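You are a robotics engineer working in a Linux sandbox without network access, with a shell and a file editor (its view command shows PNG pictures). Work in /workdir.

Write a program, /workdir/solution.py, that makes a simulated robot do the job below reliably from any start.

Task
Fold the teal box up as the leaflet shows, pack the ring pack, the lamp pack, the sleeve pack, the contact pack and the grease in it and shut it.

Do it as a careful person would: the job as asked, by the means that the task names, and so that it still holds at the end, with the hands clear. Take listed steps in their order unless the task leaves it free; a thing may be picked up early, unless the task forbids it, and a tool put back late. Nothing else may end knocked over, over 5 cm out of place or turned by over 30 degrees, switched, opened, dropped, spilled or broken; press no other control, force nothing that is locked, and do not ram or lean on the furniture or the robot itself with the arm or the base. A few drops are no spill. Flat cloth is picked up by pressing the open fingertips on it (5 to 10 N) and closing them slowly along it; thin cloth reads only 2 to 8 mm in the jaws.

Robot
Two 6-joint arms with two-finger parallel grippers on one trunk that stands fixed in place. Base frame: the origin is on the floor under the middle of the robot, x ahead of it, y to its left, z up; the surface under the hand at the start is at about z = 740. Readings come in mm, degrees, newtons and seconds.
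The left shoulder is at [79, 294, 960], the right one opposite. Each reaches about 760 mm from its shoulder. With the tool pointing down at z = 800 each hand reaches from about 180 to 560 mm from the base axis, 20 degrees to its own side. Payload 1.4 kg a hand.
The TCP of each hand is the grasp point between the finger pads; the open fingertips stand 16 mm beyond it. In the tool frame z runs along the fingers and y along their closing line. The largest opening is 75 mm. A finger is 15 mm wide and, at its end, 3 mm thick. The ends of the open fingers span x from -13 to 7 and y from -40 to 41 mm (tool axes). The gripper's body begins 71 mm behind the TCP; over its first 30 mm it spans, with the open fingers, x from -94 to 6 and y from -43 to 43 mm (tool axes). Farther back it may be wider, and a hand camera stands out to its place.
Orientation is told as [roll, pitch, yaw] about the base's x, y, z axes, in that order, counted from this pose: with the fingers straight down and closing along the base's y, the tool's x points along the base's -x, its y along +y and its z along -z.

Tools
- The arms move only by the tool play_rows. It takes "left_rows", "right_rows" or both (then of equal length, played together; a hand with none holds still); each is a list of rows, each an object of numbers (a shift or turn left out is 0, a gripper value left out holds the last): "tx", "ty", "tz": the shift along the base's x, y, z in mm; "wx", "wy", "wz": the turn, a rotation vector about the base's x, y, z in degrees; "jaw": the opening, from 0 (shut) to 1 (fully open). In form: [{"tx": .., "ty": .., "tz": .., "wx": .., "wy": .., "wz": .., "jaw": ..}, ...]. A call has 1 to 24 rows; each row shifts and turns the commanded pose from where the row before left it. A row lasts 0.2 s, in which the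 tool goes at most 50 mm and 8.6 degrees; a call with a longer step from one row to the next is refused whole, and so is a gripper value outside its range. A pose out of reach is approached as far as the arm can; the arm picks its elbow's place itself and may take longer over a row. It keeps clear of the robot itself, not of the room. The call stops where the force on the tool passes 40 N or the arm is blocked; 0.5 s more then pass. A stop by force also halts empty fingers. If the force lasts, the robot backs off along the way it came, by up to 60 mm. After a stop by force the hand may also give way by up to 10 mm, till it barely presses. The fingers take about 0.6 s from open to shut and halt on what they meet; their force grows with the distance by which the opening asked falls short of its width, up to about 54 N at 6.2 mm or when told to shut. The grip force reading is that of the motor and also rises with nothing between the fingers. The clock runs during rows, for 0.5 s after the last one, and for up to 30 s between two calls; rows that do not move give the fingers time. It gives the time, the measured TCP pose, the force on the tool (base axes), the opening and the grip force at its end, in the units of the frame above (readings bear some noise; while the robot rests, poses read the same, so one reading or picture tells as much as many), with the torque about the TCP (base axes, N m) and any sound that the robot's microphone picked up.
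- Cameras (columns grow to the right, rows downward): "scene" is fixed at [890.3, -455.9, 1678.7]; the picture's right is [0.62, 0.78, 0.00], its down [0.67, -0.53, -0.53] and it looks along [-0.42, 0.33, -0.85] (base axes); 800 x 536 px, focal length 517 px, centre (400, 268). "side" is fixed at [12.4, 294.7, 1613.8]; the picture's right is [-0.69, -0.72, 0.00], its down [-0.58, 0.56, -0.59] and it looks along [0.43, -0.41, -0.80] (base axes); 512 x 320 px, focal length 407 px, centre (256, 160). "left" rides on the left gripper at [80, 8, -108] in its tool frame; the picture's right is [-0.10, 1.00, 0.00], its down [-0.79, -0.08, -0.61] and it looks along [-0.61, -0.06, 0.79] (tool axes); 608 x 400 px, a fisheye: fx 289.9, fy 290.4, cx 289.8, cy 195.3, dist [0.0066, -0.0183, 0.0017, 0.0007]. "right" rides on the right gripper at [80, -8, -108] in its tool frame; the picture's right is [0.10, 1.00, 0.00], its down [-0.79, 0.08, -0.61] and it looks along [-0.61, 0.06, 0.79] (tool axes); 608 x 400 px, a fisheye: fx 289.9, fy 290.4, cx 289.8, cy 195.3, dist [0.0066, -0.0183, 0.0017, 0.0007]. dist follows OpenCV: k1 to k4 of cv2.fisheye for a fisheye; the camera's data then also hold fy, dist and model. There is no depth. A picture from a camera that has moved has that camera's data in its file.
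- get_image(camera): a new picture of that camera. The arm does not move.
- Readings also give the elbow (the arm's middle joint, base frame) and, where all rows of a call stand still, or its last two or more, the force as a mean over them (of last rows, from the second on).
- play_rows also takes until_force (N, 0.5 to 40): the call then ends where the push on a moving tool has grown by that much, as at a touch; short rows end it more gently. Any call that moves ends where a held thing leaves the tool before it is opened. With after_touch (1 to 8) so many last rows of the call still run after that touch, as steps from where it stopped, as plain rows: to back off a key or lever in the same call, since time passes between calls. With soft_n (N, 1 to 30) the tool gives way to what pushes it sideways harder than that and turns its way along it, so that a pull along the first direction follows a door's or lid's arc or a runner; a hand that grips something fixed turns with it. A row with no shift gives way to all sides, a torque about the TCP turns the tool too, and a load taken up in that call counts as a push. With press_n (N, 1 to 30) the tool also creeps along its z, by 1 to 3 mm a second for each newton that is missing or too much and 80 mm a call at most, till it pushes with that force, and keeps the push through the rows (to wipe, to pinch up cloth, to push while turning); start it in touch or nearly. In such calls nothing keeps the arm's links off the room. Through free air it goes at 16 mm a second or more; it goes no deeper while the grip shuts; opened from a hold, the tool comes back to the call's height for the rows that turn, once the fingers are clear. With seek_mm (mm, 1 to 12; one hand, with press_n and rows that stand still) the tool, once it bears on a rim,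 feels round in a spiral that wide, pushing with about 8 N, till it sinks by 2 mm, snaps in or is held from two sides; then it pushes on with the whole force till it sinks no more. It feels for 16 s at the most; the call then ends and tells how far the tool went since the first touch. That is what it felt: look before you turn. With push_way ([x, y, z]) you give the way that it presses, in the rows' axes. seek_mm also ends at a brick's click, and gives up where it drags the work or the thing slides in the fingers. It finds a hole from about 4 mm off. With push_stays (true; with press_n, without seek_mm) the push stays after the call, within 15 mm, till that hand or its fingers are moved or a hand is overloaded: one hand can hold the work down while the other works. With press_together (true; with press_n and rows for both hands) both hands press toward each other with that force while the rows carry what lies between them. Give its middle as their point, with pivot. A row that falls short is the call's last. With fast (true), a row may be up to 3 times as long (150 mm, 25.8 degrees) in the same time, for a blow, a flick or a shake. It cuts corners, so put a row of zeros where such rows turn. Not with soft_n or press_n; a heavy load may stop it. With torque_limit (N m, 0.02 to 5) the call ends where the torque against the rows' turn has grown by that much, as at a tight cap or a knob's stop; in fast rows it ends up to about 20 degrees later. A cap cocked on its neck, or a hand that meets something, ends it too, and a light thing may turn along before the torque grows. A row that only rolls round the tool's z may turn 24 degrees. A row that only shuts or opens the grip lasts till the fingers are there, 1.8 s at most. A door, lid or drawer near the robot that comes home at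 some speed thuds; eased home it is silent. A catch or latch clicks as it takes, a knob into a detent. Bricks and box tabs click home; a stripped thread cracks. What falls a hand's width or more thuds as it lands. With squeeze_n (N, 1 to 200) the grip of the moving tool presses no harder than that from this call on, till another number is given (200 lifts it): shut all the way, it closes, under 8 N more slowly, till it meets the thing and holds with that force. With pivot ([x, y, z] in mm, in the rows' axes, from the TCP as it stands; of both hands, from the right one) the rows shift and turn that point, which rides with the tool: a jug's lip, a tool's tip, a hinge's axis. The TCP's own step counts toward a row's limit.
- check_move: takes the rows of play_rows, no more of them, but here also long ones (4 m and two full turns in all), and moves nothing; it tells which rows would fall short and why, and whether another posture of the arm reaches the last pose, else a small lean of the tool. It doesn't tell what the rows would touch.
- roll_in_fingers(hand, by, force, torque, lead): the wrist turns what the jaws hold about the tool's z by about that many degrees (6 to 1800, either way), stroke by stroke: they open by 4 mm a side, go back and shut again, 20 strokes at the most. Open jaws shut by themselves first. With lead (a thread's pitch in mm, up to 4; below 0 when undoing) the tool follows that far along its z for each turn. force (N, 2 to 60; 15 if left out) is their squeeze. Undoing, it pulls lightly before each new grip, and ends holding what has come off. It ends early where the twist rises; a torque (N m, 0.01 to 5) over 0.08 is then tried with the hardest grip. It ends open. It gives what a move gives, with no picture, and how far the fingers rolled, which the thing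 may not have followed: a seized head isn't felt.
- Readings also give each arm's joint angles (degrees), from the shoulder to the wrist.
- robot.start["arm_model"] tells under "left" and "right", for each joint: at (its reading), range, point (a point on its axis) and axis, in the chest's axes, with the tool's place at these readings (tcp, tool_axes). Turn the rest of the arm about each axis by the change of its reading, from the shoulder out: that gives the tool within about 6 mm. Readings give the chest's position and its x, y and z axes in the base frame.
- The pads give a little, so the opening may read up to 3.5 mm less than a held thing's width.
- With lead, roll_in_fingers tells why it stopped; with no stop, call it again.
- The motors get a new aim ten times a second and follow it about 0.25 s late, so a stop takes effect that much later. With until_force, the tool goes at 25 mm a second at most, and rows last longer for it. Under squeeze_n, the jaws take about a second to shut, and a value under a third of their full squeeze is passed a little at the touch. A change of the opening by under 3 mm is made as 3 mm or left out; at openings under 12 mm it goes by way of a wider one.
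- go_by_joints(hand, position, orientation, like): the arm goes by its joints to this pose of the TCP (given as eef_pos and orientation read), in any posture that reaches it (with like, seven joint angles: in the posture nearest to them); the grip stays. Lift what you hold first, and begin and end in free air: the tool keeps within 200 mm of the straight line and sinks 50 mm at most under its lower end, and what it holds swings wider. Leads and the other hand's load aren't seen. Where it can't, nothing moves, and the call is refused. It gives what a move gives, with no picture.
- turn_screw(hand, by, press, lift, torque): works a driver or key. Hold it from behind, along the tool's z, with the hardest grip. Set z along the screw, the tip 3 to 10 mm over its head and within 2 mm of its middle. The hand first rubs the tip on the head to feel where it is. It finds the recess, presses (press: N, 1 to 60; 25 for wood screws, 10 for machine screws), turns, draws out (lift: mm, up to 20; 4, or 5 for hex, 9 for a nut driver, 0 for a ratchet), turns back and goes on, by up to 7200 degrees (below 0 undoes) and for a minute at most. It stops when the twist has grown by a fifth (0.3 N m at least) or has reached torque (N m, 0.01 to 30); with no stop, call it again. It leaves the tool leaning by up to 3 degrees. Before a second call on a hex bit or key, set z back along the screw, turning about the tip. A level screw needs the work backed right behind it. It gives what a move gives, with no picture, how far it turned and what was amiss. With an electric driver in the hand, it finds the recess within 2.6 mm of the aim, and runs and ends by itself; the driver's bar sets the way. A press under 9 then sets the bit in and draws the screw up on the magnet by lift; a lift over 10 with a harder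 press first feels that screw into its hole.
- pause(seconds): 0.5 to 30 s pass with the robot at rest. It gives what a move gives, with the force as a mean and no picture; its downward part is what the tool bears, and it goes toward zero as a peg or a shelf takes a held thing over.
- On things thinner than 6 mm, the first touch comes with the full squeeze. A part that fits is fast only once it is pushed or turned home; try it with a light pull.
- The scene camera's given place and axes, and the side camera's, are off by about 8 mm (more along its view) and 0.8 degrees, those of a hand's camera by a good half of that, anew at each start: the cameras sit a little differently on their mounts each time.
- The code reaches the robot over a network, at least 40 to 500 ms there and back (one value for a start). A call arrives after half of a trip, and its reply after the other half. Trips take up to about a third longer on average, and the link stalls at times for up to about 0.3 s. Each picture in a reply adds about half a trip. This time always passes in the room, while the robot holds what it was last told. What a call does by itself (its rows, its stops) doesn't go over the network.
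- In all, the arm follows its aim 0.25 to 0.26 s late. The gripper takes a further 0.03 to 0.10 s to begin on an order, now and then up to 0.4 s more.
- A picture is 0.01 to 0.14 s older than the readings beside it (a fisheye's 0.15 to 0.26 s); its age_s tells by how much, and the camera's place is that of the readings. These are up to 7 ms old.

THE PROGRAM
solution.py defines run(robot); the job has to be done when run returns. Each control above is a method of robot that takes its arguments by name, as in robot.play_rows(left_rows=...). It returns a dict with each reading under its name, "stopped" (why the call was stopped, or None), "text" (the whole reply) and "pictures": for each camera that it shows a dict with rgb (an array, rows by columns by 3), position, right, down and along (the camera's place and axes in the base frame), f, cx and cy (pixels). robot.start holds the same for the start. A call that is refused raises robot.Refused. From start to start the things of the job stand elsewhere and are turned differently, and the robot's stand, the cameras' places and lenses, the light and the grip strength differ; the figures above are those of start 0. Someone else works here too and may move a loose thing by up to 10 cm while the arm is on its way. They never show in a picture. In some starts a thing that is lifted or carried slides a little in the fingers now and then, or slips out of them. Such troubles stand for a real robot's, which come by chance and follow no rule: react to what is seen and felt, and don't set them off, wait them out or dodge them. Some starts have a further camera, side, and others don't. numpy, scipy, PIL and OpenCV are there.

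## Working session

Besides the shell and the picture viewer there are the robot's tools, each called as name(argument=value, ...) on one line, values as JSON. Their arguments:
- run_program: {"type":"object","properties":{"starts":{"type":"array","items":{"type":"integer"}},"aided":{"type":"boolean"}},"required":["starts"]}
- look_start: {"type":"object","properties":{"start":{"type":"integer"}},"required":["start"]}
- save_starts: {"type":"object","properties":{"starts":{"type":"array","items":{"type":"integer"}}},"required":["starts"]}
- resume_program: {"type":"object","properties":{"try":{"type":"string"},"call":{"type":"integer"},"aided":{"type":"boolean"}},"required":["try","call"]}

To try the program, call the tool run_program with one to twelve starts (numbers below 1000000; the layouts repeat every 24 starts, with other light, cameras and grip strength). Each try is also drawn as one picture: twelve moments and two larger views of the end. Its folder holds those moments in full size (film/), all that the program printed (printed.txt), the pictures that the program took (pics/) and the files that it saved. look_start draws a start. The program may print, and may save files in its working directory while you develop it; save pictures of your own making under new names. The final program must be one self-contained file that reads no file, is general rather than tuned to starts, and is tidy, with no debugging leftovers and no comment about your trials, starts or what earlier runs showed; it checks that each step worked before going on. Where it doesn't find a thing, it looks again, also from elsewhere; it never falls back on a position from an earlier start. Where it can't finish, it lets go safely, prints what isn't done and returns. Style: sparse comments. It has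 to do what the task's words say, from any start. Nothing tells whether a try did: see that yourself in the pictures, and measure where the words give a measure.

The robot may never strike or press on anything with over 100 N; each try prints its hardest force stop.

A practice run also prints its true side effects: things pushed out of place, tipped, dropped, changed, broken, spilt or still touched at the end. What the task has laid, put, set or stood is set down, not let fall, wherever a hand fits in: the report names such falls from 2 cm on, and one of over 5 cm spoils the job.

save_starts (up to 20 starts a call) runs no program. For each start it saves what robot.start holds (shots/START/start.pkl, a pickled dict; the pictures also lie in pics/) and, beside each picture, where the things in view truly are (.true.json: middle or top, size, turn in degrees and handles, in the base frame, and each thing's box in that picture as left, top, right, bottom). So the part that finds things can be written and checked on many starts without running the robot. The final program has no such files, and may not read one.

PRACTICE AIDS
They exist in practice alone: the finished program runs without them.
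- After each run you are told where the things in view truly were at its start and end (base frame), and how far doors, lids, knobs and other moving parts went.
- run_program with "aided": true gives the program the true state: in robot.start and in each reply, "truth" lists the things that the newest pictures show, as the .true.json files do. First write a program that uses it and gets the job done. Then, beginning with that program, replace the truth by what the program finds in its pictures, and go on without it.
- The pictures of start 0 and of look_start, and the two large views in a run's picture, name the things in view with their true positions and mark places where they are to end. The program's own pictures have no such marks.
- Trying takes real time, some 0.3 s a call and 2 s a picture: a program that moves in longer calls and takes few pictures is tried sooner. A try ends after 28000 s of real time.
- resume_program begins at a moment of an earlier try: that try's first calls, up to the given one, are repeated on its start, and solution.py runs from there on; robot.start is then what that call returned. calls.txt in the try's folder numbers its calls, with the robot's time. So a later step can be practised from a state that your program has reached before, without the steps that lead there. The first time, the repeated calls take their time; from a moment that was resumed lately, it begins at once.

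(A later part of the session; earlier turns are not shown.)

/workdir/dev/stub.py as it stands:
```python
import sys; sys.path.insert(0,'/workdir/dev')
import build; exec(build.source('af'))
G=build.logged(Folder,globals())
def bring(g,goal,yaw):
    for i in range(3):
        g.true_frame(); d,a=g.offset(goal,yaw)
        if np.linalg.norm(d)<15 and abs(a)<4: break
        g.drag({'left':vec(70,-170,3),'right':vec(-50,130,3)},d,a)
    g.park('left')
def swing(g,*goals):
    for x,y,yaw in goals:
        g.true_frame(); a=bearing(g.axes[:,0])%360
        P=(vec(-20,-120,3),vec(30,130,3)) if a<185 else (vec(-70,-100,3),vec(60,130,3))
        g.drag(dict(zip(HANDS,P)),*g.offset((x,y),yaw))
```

```bash
cd /workdir; cut -c1-175 runs/057*/out.txt | sed 's/np.float64//g'
```

```text
#183 park t=459 r[169 238 180] e[1 -1 0] F[4 -2 -3] o0/42 | 480,-80,184 t1 z743 F=90 I=100 L=89 Flap=100 RBe=92 RFe=90 Rw=100 R=89 T=80
#184 go t=462 l[108 -81 31] e[-5 3 -2] F[-2 3 -1] o9/56 | 429,-65,207 LBe=94
#185 go t=463 l[25 -74 30] e[-4 5 0] F[0 2 3] o9/55 | 429,-65,207 
#186 go t=465 l[27 -79 95] e[-2 0 -5] F[-1 0 -3] o40/0 | 429,-65,207 
ring pack ((1.01599957218761), 'left', 35, (9.0), 0)
#187 pack t=468 l[-335 -250 94] e[-3 0 2] F[-8 2 1] o68/0 | 429,-65,207 B=32 Lw=100 Lid=1
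#188 go t=470 l[-335 -249 39] e[-2 1 2] F[10 -4 0] o68/0 | 429,-65,207 
#189 go t=472 l[-333 -251 9] e[0 -1 2] F[-1 1 0] o68/0 | 429,-65,207 
#190 go t=475 l[-332 -250 5] e[1 1 -2] F[1 -1 0] o47/12 | 429,-65,207 
#191 go t=477 l[-332 -249 75] e[1 1 -12] F[-5 2 -1] o47/12 | 429,-65,207 
#192 pack t=479 l[-55 -22 78] e[4 -2 -9] F[-4 4 -2] o47/12 | 429,-65,207 
#193 go t=481 l[-57 -20 42] e[2 0 1] F[0 0 0] o47/10 | 429,-65,207 
#194 go t=483 l[-62 -15 17] e[-3 5 11] F[1 -2 4] o46/10 | 429,-65,207 
#195 go t=485 l[-60 -20 89] e[-1 0 -7] F[3 -4 -1] o57/0 | 433,-61,206 
ring pack [-63.7 -19.2  13. ] 90.0 0
lamp pack (9.3, 'left', 14, (25.0), 0)
#196 pack t=488 l[-294 -340 92] e[0 2 0] F[11 -3 0] o60/0 | 433,-61,206 
#197 go t=489 l[-295 -341 39] e[-1 1 2] F[0 0 0] o60/0 | 433,-61,206 
#198 go t=491 l[-294 -340 9] e[0 2 2] F[-7 1 0] o60/0 | 433,-61,206 
#199 go t=496 l[-293 -342 4] e[1 -1 -3] F[0 0 -1] o0/0 | 433,-61,206 
#200 go t=498 l[-294 -341 77] e[0 0 -10] F[1 1 -1] o0/0 | 433,-61,206 
#201 pack t=501 l[2 -26 87] e[-2 2 2] F[-1 2 1] o0/0 | 433,-61,206 
#202 go t=502 l[5 -25 44] e[1 3 4] F[-3 8 0] o0/0 | 433,-61,206 
#203 go t=504 l[4 -30 5] e[0 -2 0] F[2 -1 1] o0/0 | 433,-61,206 
#204 go t=507 l[5 -30 83] e[1 -2 -12] F[3 -8 -1] o49/0 | 433,-61,206 
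lamp pack [-224.2 -369.5   11. ] 112.0 0
sleeve pack ((5.305196408273429), 'left', 21, (106.0), 0)
#205 pack t=511 l[-109 -291 89] e[-1 1 -3] F[-3 3 -2] o56/0 | 433,-61,206 
#206 go t=512 l[-110 -291 39] e[-2 1 2] F[1 0 1] o56/0 | 433,-61,206 
#207 go t=514 l[-108 -292 6] e[0 0 -1] F[0 0 1] o56/0 | 433,-61,206 
#208 go t=517 l[-108 -293 5] e[0 -1 -2] F[0 0 1] o35/13 | 433,-61,206 
#209 go t=519 l[-108 -291 83] e[0 0 -4] F[1 -1 -3] o35/13 | 433,-61,206 
#210 pack t=523 l[61 40 86] e[-1 0 0] F[-1 -1 0] o35/13 | 433,-61,206 
#211 go t=524 l[60 39 45] e[-2 -1 3] F[2 -9 1] o35/14 | 433,-61,206 
#212 go t=526 l[61 40 6] e[-1 0 0] F[-1 0 2] o35/13 | 433,-61,206 
#213 go t=529 l[61 39 86] e[-1 -1 -11] F[1 -1 -2] o45/0 | 432,-61,206 
sleeve pack [58.9 36.2 13. ] -91.0 0
contact pack (9.65, 'left', 7, (398.0), 0)
#214 pack t=532 l[-202 -319 88] e[-2 0 -4] F[-5 2 0] o52/0 | 432,-61,206 
#215 go t=534 l[-201 -318 38] e[-2 1 1] F[0 0 1] o52/0 | 432,-61,206 
#216 go t=535 l[-200 -319 18] e[0 0 11] F[1 -1 5] o52/0 | 432,-61,206 
#217 go t=540 l[-209 -326 18] e[-9 -7 11] F[0 0 5] o0/13 | 432,-61,206 
#218 go t=542 l[-202 -322 83] e[-2 -3 -4] F[0 -1 -2] o0/13 | 432,-61,206 
#219 pack t=545 l[63 -32 100] e[1 2 1] F[3 -11 -1] o0/13 | 432,-61,206 
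#220 go t=546 l[64 -32 57] e[2 2 2] F[1 -4 0] o0/14 | 432,-61,206 
#221 go t=548 l[60 -34 19] e[-2 0 0] F[0 0 1] o0/14 | 432,-61,206 
#222 go t=551 l[61 -37 101] e[-1 -3 -9] F[-1 1 -1] o42/0 | 432,-61,206 
contact pack [-193.8 -314.3    9. ] -52.0 0
grease ((-3.5727324209245124), 'left', 21, 330, 0)
#223 pack t=554 l[-18 -311 92] e[-3 0 0] F[-4 3 0] o69/0 | 432,-61,206 
#224 go t=555 l[-17 -311 40] e[-2 0 3] F[1 1 2] o69/0 | 432,-61,206 
#225 go t=557 l[-14 -312 6] e[1 -1 -1] F[2 -1 2] o69/0 | 432,-61,206 
#226 go t=560 l[-14 -312 6] e[1 -1 -1] F[-2 0 1] o48/13 | 432,-61,206 
#227 go t=562 l[-14 -312 85] e[1 -1 -2] F[-1 0 -2] o48/14 | 432,-61,206 
#228 pack t=565 l[4 36 81] e[2 -6 -6] F[0 -3 1] o48/14 | 432,-61,206 
#229 go t=566 l[0 46 53] e[-2 4 12] F[-1 5 0] o48/13 | 432,-61,206 
#230 go t=568 l[3 36 5] e[1 -6 -2] F[-1 0 4] o48/13 | 432,-61,206 
#231 go t=571 l[4 31 74] e[2 -11 -23] F[1 -3 0] o58/0 | 432,-61,206 
grease [-0.2 34.9 14. ] 94.0 0
#232 shut t=574 l[-5 -129 74] e[5 -4 -6] F[-1 3 -4] o16/0 | 410,-23,213 
#233 go t=576 l[-12 -90 37] e[-2 3 7] F[1 -2 2] o0/32 | 410,-23,213 B=30 I=99
#234 shut t=579 r[124 246 147] e[-1 -1 2] F[-2 6 0] o0/43 | 410,-23,213 
#235 go t=582 r[61 230 29] e[-1 0 4] F[3 -3 2] o0/42 | 410,-23,213 
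#236 go t=586 r[47 53 156] e[2 1 -3] F[-1 1 -2] o0/42 | 408,54,210 B=64 Lid=5
#237 go t=588 r[21 -15 111] e[1 3 2] F[1 0 3] o0/42 | 419,130,208 B=55 Lid=4 RBe=87
#238 go t=590 r[21 -26 88] e[1 2 2] F[2 1 1] o0/42 | 421,133,209 B=44 Lid=3 RBe=86
#239 go t=591 r[20 -33 68] e[0 0 3] F[2 1 1] o0/42 | 421,133,209 B=32 Lid=1
#240 go t=593 r[49 -26 35] e[29 8 -21] F[3 1 0] o0/42 | 421,133,209 
#241 go t=595 l[-16 -79 44] e[-6 14 14] F[0 -1 0] o0/33 r[82 -36 18] e[62 -2 -38] F[-1 1 1] o0/42 | 420,126,212 B=31 RBe=83
#242 go t=597 r[103 -29 6] e[83 4 -50] F[1 0 0] o0/42 | 420,126,212 
#243 go t=600 l[-18 -118 43] e[-1 1 -2] F[-1 0 -1] o0/32 r[102 -29 108] e[-1 0 2] F[-4 0 -1] o0/42 | 420,126,212 
#244 shut t=604 | 420,126,212 
```

```bash
cd /workdir; wc -l src/*.py dev/*.py solution.py; cat solution.py
```

```text
   255 src/a_core.py
   146 src/f_fold.py
    23 dev/aik.py
    12 dev/brief.py
    49 dev/build.py
    36 dev/cal.py
    56 dev/cal2.py
    60 dev/cal3.py
    29 dev/cal4.py
    41 dev/calib.py
    43 dev/clash.py
    49 dev/e1.py
   120 dev/e2.py
   187 dev/e3.py
    47 dev/e4.py
    13 dev/ev.py
    97 dev/exp.py
    63 dev/flat.py
    87 dev/geom.py
    33 dev/kin.py
    15 dev/mont.py
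    12 dev/pl.py
    16 dev/reach.py
    26 dev/rect.py
    75 dev/rig.py
    51 dev/rig2.py
    19 dev/s1.py
    13 dev/s2.py
    16 dev/s3.py
    20 dev/scan.py
    10 dev/stiff.py
    14 dev/stub.py
     7 dev/t.py
     5 dev/t2.py
    16 dev/t3.py
    17 dev/t4.py
    14 dev/top.py
    12 dev/top2.py
    23 dev/util.py
    12 solution.py
  1839 total
exec(open('/workdir/dev/stub.py').read()); exec(open('/workdir/dev/e1.py').read()); exec(open('/workdir/dev/e2.py').read()); exec(open('/workdir/dev/e3.py').read()); exec(open('/workdir/dev/e4.py').read())
def run(robot):
    g=G(robot); g.restore('055_start80',182); g.ang=dict(R=90,L=90,RBe=80,LBe=80,RFe=90,LFe=90,F=90,T=90,I=90)
    try:
        w=grip_front(25,-12)
        if g.quiet: g.put(481,-80,184); g.park('right'); take_front(g,w); g.T=__import__('util').truth(8)
        g.true_frame(); w=Way(g.tip('left'),w.R,at=TIP); g.park('right'); carry(g,w,(425,-60),208)
        g.go(left=[Way(jaw=40)]*3+[Way(w.point+Z*70)]); g.true_frame()
        for n in ITEMS: pack(g,n)
        g.true_frame(); shut(g)
    except Trouble as e: print(e)
    finally: g.save()
```

```bash
cd /workdir; cat src/a_core.py
```

```text
import cv2
import numpy as np
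from scipy import ndimage
from scipy.optimize import least_squares
from scipy.spatial.transform import Rotation

TABLE = 740.0
X, Y, Z = np.eye(3)
HANDS = ("left", "right")


class Trouble(Exception):
    """A step did not work."""


# ---------------------------------------------------------------- geometry

def vec(*a):
    return np.array(a, float)


def unit(v):
    return v / (np.linalg.norm(v) + 1e-12)


def turn(axis, deg):
    x, y, z = axis
    K = np.array([[0, -z, y], [z, 0, -x], [-y, x, 0]])
    a = np.radians(deg)
    return np.eye(3) + np.sin(a) * K + (1 - np.cos(a)) * K @ K


def rotvec(v):
    return turn(unit(v), np.linalg.norm(v))


def logrot(R):
    return Rotation.from_matrix(R).as_rotvec(degrees=True)


def heading(deg):
    return turn(Z, deg) @ X


def bearing(v):
    return np.degrees(np.arctan2(v[1], v[0]))


def wrap(deg):
    return (deg + 180) % 360 - 180


def tool(body, tilt=0, toward=0):
    """Fingers down, the gripper's body toward one bearing, the tips tilted toward another."""
    return turn(heading(toward - 90), tilt) @ turn(Z, body) @ np.diag([-1.0, 1, -1])


# ---------------------------------------------------------------- arms

TIP = vec(0, 0, 16)
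STIFFNESS = vec(80, 80, 80, 10, 10, 10)   # N m / rad
BENDING = vec(0, .07, .08, .4, .45, 0)    # degrees / N m that the readings miss
MOST_GIVE = 100.0                         # mm; much more counts as a blocked arm
REST = vec(0, 0, 90, 0, 90, 0)
ALONG, WALL = heading(102), -672.0        # the arms keep to the left of this plane


class Arm:
    """Kinematics of one arm. errors: joint offsets, shift, camera shift, camera turn."""

    def __init__(self, name):
        self.name = name
        self.sign = s = 1 if name == "right" else -1
        self.base = vec(60, -300 * s, 960)
        self.points = self.base + [[0, 0, 0], [20, 0, 0], [20, 0, 264], [265, 0, 324], [339, 0, 324], [339, 0, 324]]
        self.axes = np.array([Z * s, Y, Y, Y, -Z * s, X * s])
        self.errors = np.zeros(15)
        self.views = []
        self.q = self.aim = None
        self.lag = np.zeros(6)

    def chain(self, q):
        R, t, P, A = np.eye(3), np.zeros(3), [], []
        for point, axis, angle in zip(self.points, self.axes, q - REST):
            P.append(R @ point + t)
            A.append(R @ axis)
            R = R @ turn(axis, angle)
            t = P[-1] - R @ point
        return R @ (self.base + [505.3, 0, 280]) + t, R @ turn(Y, 90), np.array(P), np.array(A)

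    def fk(self, q):
        return self.chain(q)[:2]

    def ik(self, p, R):
        """Joint angles, and the room that is left to the nearest limit."""
        x, _, z = R.T
        wrist = p - 166.3 * z - 44 * x
        out = heading(bearing(wrist - self.base))
        pitch = np.arctan2(-z[2], z @ out)
        up = out * np.sin(pitch) + Z * np.cos(pitch)
        J = wrist - self.base - 74 * (out * np.cos(pitch) - Z * np.sin(pitch)) - 20 * out
        span = np.linalg.norm(J)
        a, b, d = 264, 252.2, min(span, 515)
        q2 = 90 - np.degrees(np.arctan2(J[2], J @ out) + np.arccos((a * a + d * d - b * b) / (2 * a * d)))
        q3 = 193.76 - np.degrees(np.arccos((a * a + b * b - d * d) / (2 * a * b)))
        q4 = np.degrees(pitch) - q2 - q3 + 90
        side = self.sign * np.degrees(np.arcsin(z @ np.cross(Z, out)))
        q6 = self.sign * np.degrees(np.arctan2(x @ np.cross(up, z), -x @ up))
        room = min((510 - span) / 2, 88 - abs(q4), 75 - abs(side), 118 - abs(q6), 165 - q3,
                   (p[0] + R[0] @ [80, 0, -108] - 190) / 3, (p[0] + R[0] @ [-94, 0, -90] - 165) / 3,
                   (wrist[0] - 180) / 3, (J[0] + 20 * out[0] - 132) / 2,
                   (min((wrist + 110 * up) @ ALONG, wrist @ ALONG - 20) - WALL - 40) / 3)
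        return vec(self.sign * bearing(out), q2, q3, q4, 90 - side, q6), room

    def sag(self, q):
        p, R, P, A = self.chain(q)
        loads = ((P[1:3].mean(0), 1.2, 1), (P[2:4].mean(0), 1.0, 2), (P[4], .5, 3), (p + R @ [-44, 0, -110], 1.0, 5))
        torque = sum(np.cross(at - P, -9.81e-3 * kg * Z) * (np.arange(6) <= last)[:, None] for at, kg, last in loads)
        return BENDING * (torque * A).sum(1)

    def shift(self, errors):
        q = vec(0, 20, 90, 70, 90, 0)
        return errors[6:9] + self.fk(q)[0] - self.fk(q + np.r_[0, 0, 0, errors[3:6]])[0]

    def true_pose(self, q):
        p, R = self.fk(q + self.errors[:6] + self.sag(q))
        return p + self.shift(self.errors), R

    def command(self, point, R, at=TIP, force=None):
        """Joint aim that puts the tool's point `at` on `point` while it pushes with `force`."""
        q = self.ik(point - R @ at - self.shift(self.errors), R)[0] - self.errors[:6]
        q = q - self.sag(q) + self.lag
        if force is not None:
            p, R, P, A = self.chain(q)
            give = np.degrees(np.cross(A, p + R @ at - P) @ force / 1000 / STIFFNESS)
            q = q + give * min(1, MOST_GIVE / (np.linalg.norm(self.fk(q + give)[0] - p) + 1e-9))
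        return q


class Way:
    """A waypoint: where the tool's point `at` goes, its axes, the opening in mm and the push."""

    def __init__(self, point=None, R=None, jaw=None, force=None, at=None):
        self.point, self.R, self.jaw, self.force, self.at = point, R, jaw, force, at


class Motion:
    """Moves the hands along waypoints that are given in a frame on the table."""

    def __init__(self, robot):
        self.robot = robot
        self.arms = {h: Arm(h) for h in HANDS}
        self.origin, self.axes = vec(0, 0, TABLE), np.eye(3)
        self.read = {}
        self.take(robot.start)
        self.want = {}
        for h in HANDS:
            self.resync(h)

    def take(self, reply):
        self.read.update(reply)
        for h, arm in self.arms.items():
            if h + "_eef_pos" in reply:
                R = Rotation.from_euler("xyz", reply[h + "_orientation"], degrees=True).as_matrix() @ tool(0)
                arm.q = arm.ik(vec(*reply[h + "_eef_pos"]), R)[0]
        return reply

    def call(self, name, **args):
        return self.take(getattr(self.robot, name)(**args))

    def resync(self, h):
        arm = self.arms[h]
        arm.aim, arm.lag = arm.fk(arm.q), np.zeros(6)
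        p, R = arm.true_pose(arm.q)
        self.want[h] = Way(p + R @ TIP, R, at=TIP)

    def trim(self, h):
        """Makes up for what the joints trail by, as long as the hand goes on the same way."""
        arm = self.arms[h]
        arm.lag = np.clip(arm.ik(*arm.aim)[0] - arm.q, -2.5, 2.5)

    def world(self, p):
        return self.origin + self.axes @ p

    def local(self, p):
        return (p - self.origin) @ self.axes

    def tip(self, h, at=TIP):
        p, R = self.arms[h].true_pose(self.arms[h].q)
        return self.local(p + R @ at)

    def room(self, h, point, R, at=TIP):
        R = self.axes @ R
        return self.arms[h].ik(self.world(point) - R @ at, R)[1]

    def resolve(self, h, way):
        """Fills what the waypoint leaves out from the one before, and gives the joint aim."""
        last = self.want[h]
        at = last.at if way.at is None else way.at
        point = last.point + last.R @ (at - last.at) if way.point is None else self.world(way.point)
        R = last.R if way.R is None else self.axes @ way.R
        force = None if way.force is None else self.axes @ way.force
        self.want[h] = Way(point, R, way.jaw, force, at)
        return self.arms[h].command(point, R, at, force)

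    def move(self, step=45, **hands):
        """Straight lines, at most `step` mm a row."""
        paths = {}
        for h in HANDS:
            p, R = self.arms[h].aim
            for way in hands.pop(h, ()):
                p1, R1 = self.arms[h].fk(self.resolve(h, way))
                w = logrot(R1 @ R.T)
                n = int(max(np.linalg.norm(p1 - p) / step, np.linalg.norm(w) / 8)) + 1
                paths.setdefault(h, []).extend(
                    (p + (p1 - p) * k / n, rotvec(w * k / n) @ R, way.jaw) for k in range(1, n + 1))
                p, R = p1, R1
        return self.play(paths, **hands)

    def fly(self, **hands):
        """Through free air, by the joints."""
        paths = {}
        for h, ways in hands.items():
            arm = self.arms[h]
            q, arm.lag = arm.ik(*arm.aim)[0], np.zeros(6)
            for way in ways:
                q1 = self.resolve(h, way)
                for n in range(1, 80):
                    poses = [arm.fk(q + (q1 - q) * k / n) for k in range(n + 1)]
                    if all(np.linalg.norm(a[0] - b[0]) < 48 and np.trace(a[1] @ b[1].T) > 2.9785
                           for a, b in zip(poses, poses[1:])):
                        break
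                paths.setdefault(h, []).extend((*pose, way.jaw) for pose in poses[1:])
                q = q1
        return self.play(paths)

    def play(self, paths, **options):
        for first in range(0, max(map(len, paths.values())), 24):
            parts = {h: path[first:first + 24] for h, path in paths.items() if len(path) > first}
            args = {}
            for h, part in parts.items():
                arm, rows = self.arms[h], []
                for p, R, jaw in part:
                    step = np.r_[p - arm.aim[0], logrot(R @ arm.aim[1].T)]
                    rows.append(dict(zip(("tx", "ty", "tz", "wx", "wy", "wz"), np.round(step, 4).tolist())))
                    if jaw is not None:
                        rows[-1]["jaw"] = float(np.clip(jaw / 75, 0, 1))
                    arm.aim = p, R
                args[h + "_rows"] = rows + [{"tx": 0.0}] * (max(map(len, parts.values())) - len(rows))
            reply = self.call("play_rows", **args, **options)
            if reply["stopped"] or "out of reach" in reply["text"]:
                for h in parts:
                    self.resync(h)
                return False
        return True
```

```bash
cd /workdir; cat src/f_fold.py; cat dev/stub.py dev/build.py
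```

```text
# ---------------------------------------------------------------- folding

HULL = np.array([(x, y, -71) for x in (-94, 6) for y in (-43, 43)] + [(102, y, z) for y in (-26, 26) for z in (-90, -130)])
SIDES = {1: "right side", -1: "left side"}


def finger(side, jaw):
    return TIP + Y * side * jaw / 2


def landing(p, R=None):
    return [Way(p + Z * 14, R), Way(p + Z * 7), Way(p + Z), Way(p - Z * 4)]


def astride(out, body, roll, pitch):
    """Jaws closing along bearing `out`; roll lifts the outer finger, pitch leans along the crease."""
    return turn(heading(out - 90), roll) @ tool(out + body, pitch, out + 90)


class Folder(Motion):
    def go(self, **args):
        if not self.move(**args):
            raise Trouble("a move was stopped")

    def radial(self, h, p):
        d = (self.world(p) - self.arms[h].base) @ self.axes
        return bearing(d), np.hypot(d[0], d[1])

    def lean(self, h, p, body=0):
        a, r = self.radial(h, p)
        return tool(a + body, np.clip((r - 350) / 6.5, -8, 42), a)

    def ease(self, h, way):
        """Room of a waypoint to the joints' limits and to the table."""
        arm, R, p = self.arms[h], self.axes @ way.R, self.world(way.point)
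        aim = arm.fk(arm.command(p, R, way.at, None if way.force is None else self.axes @ way.force))
        tcp = p - R @ way.at
        return min(arm.ik(*aim)[1], arm.ik(tcp, R)[1] - 3, (HULL @ R[2]).min() + tcp[2] - TABLE - 12)

    def park(self, *hands):
        self.fly(**{h: [Way(self.local(vec(330, -330 * self.arms[h].sign, 920)),
                            self.axes.T @ tool(20 * self.arms[h].sign), at=TIP)] for h in hands})

    def offset(self, goal, yaw):
        return self.local(vec(*goal, TABLE)), wrap(yaw - bearing(self.axes[:, 0]))

    def drag(self, points, shift, spin, press=9, gain=1.25):
        """Slides the flat blank under the fingertips."""
        n = int(np.linalg.norm(shift) / 20 + abs(spin) / 5) + 2
        self.fly(**{h: [Way(p + Z * 50, self.lean(h, p), 0, at=TIP)] for h, p in points.items()})
        ways = {}
        for h, p in points.items():
            P = [turn(Z, spin * gain * k / n) @ p + shift * gain * k / n for k in range(n + 1)]
            ways[h] = landing(p) + [Way(p, force=-Z * press)]
            ways[h] += [Way(b, self.lean(h, b), force=unit(b - a) * (.4 * press + 1.5) - Z * press) for a, b in zip(P, P[1:])]
            ways[h] += [Way(force=-Z * press), Way(), Way(P[-1] + Z * 25), Way(P[-1] + Z * 70)]
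        self.go(**ways)

    def plan_crease(self, h, hinges, out, first, most):
        """The place along the crease, the hand's turn and its lean that leave the arm most room."""
        best = (-np.inf,)
        for hinge in hinges:
            for body in (90, -90):
                def room(pitch, *stages):
                    return min(15, *(self.ease(h, Way(hinge - heading(out) * gap, astride(out, body, roll, pitch), None,
                                                      -Z * press, finger(np.sign(body), jaw)))
                                     for roll, gap, jaw, press in stages)) - .4 * abs(pitch)
                low = max((room(p, (first, 12, 75, 0), (15, 25, 70, 18)), p) for p in range(-24, 25, 4))
                high = max((min(room(p, (top, 20, 55, 11), (top, 0, 3, 3)), 0) - .1 * abs(p - low[1]) + (top - 58) * .6, p, top)
                           for p in range(-16, 17, 4) for top in (most, most - 8, most - 16))
                best = max(best, (low[0] + high[0], tuple(hinge), body, low[1], high[1], high[2]))
        return best

    def crease(self, h, hinges, out, length, overhang=False, most=58):
        """One pass of folding a flap with one hand. True once the flap has been laid right over.

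        One fingertip holds the panel down while the other takes the edge up. A flap that
        already stands steep enough is closed on instead, and turned by its faces."""
        first = -15 if overhang else -8
        _, hinge, body, low, high, top = self.plan_crease(h, hinges, out, first, most)
        u, side = heading(out), np.sign(body)

        def R(roll):
            return astride(out, body, roll, np.interp(roll, (15, top), (low, high)))

        def way(roll, span, jaw, press):
            return Way(pin, R(roll), jaw, -(Z + u * self.push) * press, finger(side, span))

        p = hinge + u * (length + 9) - Z * (9 if overhang else 1.5)
        self.fly(**{h: [Way(p + Z * 85, R(first), 75, at=finger(-side, 75))]})
        down = [Way(p + Z * 14), Way(p)] if overhang else landing(p)
        self.go(**{h: down + [Way(p - u * k, force=-Z * 3 * (not overhang) - u * 2) for k in (0, 6, 12, 17)]})
        pin = self.tip(h, finger(side, 75)) * [1, 1, 0] + Z * 3
        start = first if overhang else -4
        self.go(**{h: [way(start, 75, 75, 6), way(start, 75, 75, self.N)]}, step=25)
        self.go(**{h: [way(start, 72, 0, self.N)] * 5}, squeeze_n=self.S)
        span = self.read[h + "_opening"]
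        if span > 45:
            rolls = np.linspace(start, top, self.rows)[1:]
            self.move(**{h: [way(a, np.interp(a, (start, top), (span, span - 14)), 0, np.interp(a, (15, top), (self.N, 11)))
                             for a in rolls]})
            self.go(**{h: [way(top, w, 75, 3) for w in np.linspace(self.read[h + "_opening"], 75, 4)[1:]]
                       + [Way(pin + Z * 25), Way(pin + Z * 70, R(20))]})
            return False
        pin = self.tip(h) * [1, 1, 0] + Z * 3
        self.go(**{h: [way(0, 0, 0, 3)] * 5}, squeeze_n=30)
        pin = self.tip(h) * [1, 1, 0] + Z * 3
        self.go(**{h: [way(a, 0, 0, 4) for a in np.linspace(0, top + 4, 10)[1:]]})
        self.go(**{h: [way(a, 0, 0, 2) for a in np.linspace(top, 0, 9)] + [Way(pin, jaw=30), Way(), Way(pin + Z * 90)]})
        return True

    def carry(self, h, grips, goal, yaw):
        """Takes the box by a standing wall and slides it to a new place. grips: (point, bearing of the wall's normal)."""
        shift, spin = self.offset(goal, yaw)

        def track(p, out, body, pitch, n):
            return [Way(turn(Z, spin * k) @ p + shift * k, astride(out + spin * k, body, 0, pitch), at=TIP)
                    for k in np.linspace(0, 1, n)]

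        _, p, *posture = max((min(15, *(self.ease(h, w) for w in track(p, out, body, pitch, 3))) - .3 * abs(pitch), tuple(p), out, body, pitch)
                             for p, out in grips for body in (90, -90) for pitch in range(-24, 25, 6))
        ways = track(vec(*p), *posture, int(np.linalg.norm(shift) / 25 + abs(spin) / 5) + 3)
        self.fly(**{h: [Way(ways[0].point + Z * 70, ways[0].R, 50, at=TIP)]})
        self.go(**{h: ways[:1]})
        self.go(**{h: [Way(jaw=0)] * 5}, squeeze_n=40)
        self.go(**{h: ways + [Way(), Way(), Way(jaw=35), Way(), Way(), Way(ways[-1].point + Z * 80)]})

    def hold(self, h, p, R, press=20):
        self.fly(**{h: [Way(p + Z * 80, R, 0, at=TIP)]})
        self.go(**{h: landing(p) + [Way(p, force=-Z * press)]}, step=20)

    def stroke(self, hinge, out, length, start, end, body, pitch, preload=5.5):
        """Waypoints for the pad of one open finger that takes a flap's edge up and lays the flap over."""
        u, at = heading(out), finger(-np.sign(body), 75)
        R = astride(out, body, -5, pitch)
        ways = []
        for a in np.arange(start, end + 1, 5.0):
            c, s = np.cos(np.radians(a)), np.sin(np.radians(a))
            if a <= 85:
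                z = np.clip(length * (s - np.sin(np.radians(start))), 0, 29)
                p, force = u * (length * c + 1.5 * s) + Z * z, -u * preload + Z * np.interp(a, (0, 15, 45, 70), (0, 1.5, 1, 0))
            else:
                normal = Z * c - u * s
                p, force = (u * c + Z * s) * 28 - normal * 1.5, normal * 5
            ways.append(Way(hinge + p - Z * 1.5 * (a <= 85), R, 75, force, at))
        return ways
import sys; sys.path.insert(0,'/workdir/dev')
import build; exec(build.source('af'))
G=build.logged(Folder,globals())
def bring(g,goal,yaw):
    for i in range(3):
        g.true_frame(); d,a=g.offset(goal,yaw)
        if np.linalg.norm(d)<15 and abs(a)<4: break
        g.drag({'left':vec(70,-170,3),'right':vec(-50,130,3)},d,a)
    g.park('left')
def swing(g,*goals):
    for x,y,yaw in goals:
        g.true_frame(); a=bearing(g.axes[:,0])%360
        P=(vec(-20,-120,3),vec(30,130,3)) if a<185 else (vec(-70,-100,3),vec(60,130,3))
        g.drag(dict(zip(HANDS,P)),*g.offset((x,y),yaw))
"""dev: exec the src parts into one namespace and add logging"""
import glob,os,re,sys,pickle,time
def source(parts=None):
    return '\n\n'.join(open(f).read() for f in sorted(glob.glob('/workdir/src/[a-z]_*.py')) if parts is None or os.path.basename(f)[0] in parts)
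SHORT={'right front ear':'RFe','left front ear':'LFe','right back ear':'RBe','left back ear':'LBe','right side':'R','left side':'L','front wall':'F','wall top':'T','inner wall':'I','back wall':'B','lid':'Lid','right lid wing':'Rw','left lid wing':'Lw','lid flap':'Flap'}
def logged(Base,ns):
    import numpy as np
    np.set_printoptions(precision=1,suppress=True,linewidth=200)
    class G(Base):
        quiet=False
        def __init__(s,robot):
            sys.stdout=open('out.txt','w',buffering=1); s.no=int(re.search(r'start(\d+)',os.getcwd()).group(1)); s.T={}; s.n=0; s.log=[]; s.pics=[]; s.seen=[]; s.tag=''; s.moved=[]; s.states={}
            if 'left_eef_pos' not in robot.start: robot.start=dict(robot.start,**robot.pause(seconds=.5)); s.n+=1
            super().__init__(robot)
        def cached_cal(s):
            f=f'/workdir/dev/cache/cal{s.no}.pkl'
            for h,x in pickle.load(open(f,'rb')).items(): s.arms[h].errors=x; s.resync(h)
        def take(s,r):
            if 'truth' in r: s.seen=[t['name'] for t in r['truth']]
            for t in r.get('truth',[]): s.T[t['name']]=t
            s.log.append({k:v for k,v in r.items() if k!='pictures'})
            return super().take(r)
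        def call(s,name,**a):
            r=super().call(name,**a); s.n+=1
            s.states[s.n]=pickle.dumps(dict({k:v for k,v in s.__dict__.items() if k not in('robot','log','pics','states','read','want','arms','n','old')},want={h:w.__dict__ for h,w in s.want.items()},arms={h:m.__dict__ for h,m in s.arms.items()},read={k:v for k,v in s.read.items() if k!='pictures'}))
            if name=='get_image':
                s.pics.append(dict(r['pictures'][a['camera']],cam=a['camera'],n=s.n,q={h:m.q for h,m in s.arms.items()},errors={h:m.errors for h,m in s.arms.items()},T=dict(s.T),seen=list(s.seen),tag=s.tag))
            ex=[l for l in r['text'].split('\n') if l and not re.match(r'(time|left_|right_|chest|left joints|right joints|stopped|taken)',l)]
            hs=[h for h in s.arms if h+'_rows' in a]
            fn=[f.function for f in __import__('inspect').stack()[1:6] if f.function not in('play','move','fly','call')][:1]
            o=f"#{s.n} {fn[0] if fn else ''} {s.tag} t={s.read['time']:.0f} {r.get('stopped') or ''} {ex or ''}" if name!='get_image' else f"#{s.n} pic {a['camera']}"
            for h in hs:
                w=s.want[h]; t=s.tip(h,w.at); o+=f" {h[0]}{t.round().astype(int)} e{(t-s.local(w.point)).round().astype(int)} F{(s.read[h+'_ft_force']@s.axes).round().astype(int)} o{s.read[h+'_opening']:.0f}/{s.read[h+'_finger_force']:.0f}"
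            b=s.T.get('teal box')
            if b: o+=f" | {b['centre'][0]:.0f},{b['centre'][1]:.0f},{b['yaw']%360:.0f}"+(f" t{b['tilt']} z{b['centre'][2]:.0f}" if b['tilt'] or b['centre'][2]>742 else '')+' '
            now={SHORT.get(n[9:],n[9:]):round(s.T[n]['now']) for n in sorted(s.seen) if 'now' in s.T[n]}
            old=s.__dict__.setdefault('old',{}); o+=' '.join(f"{k}={v}" for k,v in now.items() if v!=old.get(k,0)); old.update(now)
            print(re.sub(r' +',' ',o).replace('[ ','['),flush=True); s.tag=''
            return r
        def true_frame(s):
            b=s.T['teal box']; s.origin=ns['vec'](*b['centre'][:2],740); s.axes=ns['turn'](ns['Z'],b['yaw'])
        def now(s,name): return s.T.get('teal box '+name,{}).get('now',0)
        def save(s): pickle.dump((s.log,s.pics),open('log.pkl','wb')); pickle.dump(s.states,open('states.pkl','wb'))
        def restore(s,run,n):
            d=pickle.loads(pickle.load(open(f'/workdir/runs/{run}/states.pkl','rb'))[n])
            for h,w in d.pop('want').items(): s.want[h].__dict__.update(w)
            for h,m in d.pop('arms').items(): s.arms[h].__dict__.update(m)
            s.__dict__.update(d); s.n=n
    return G
```

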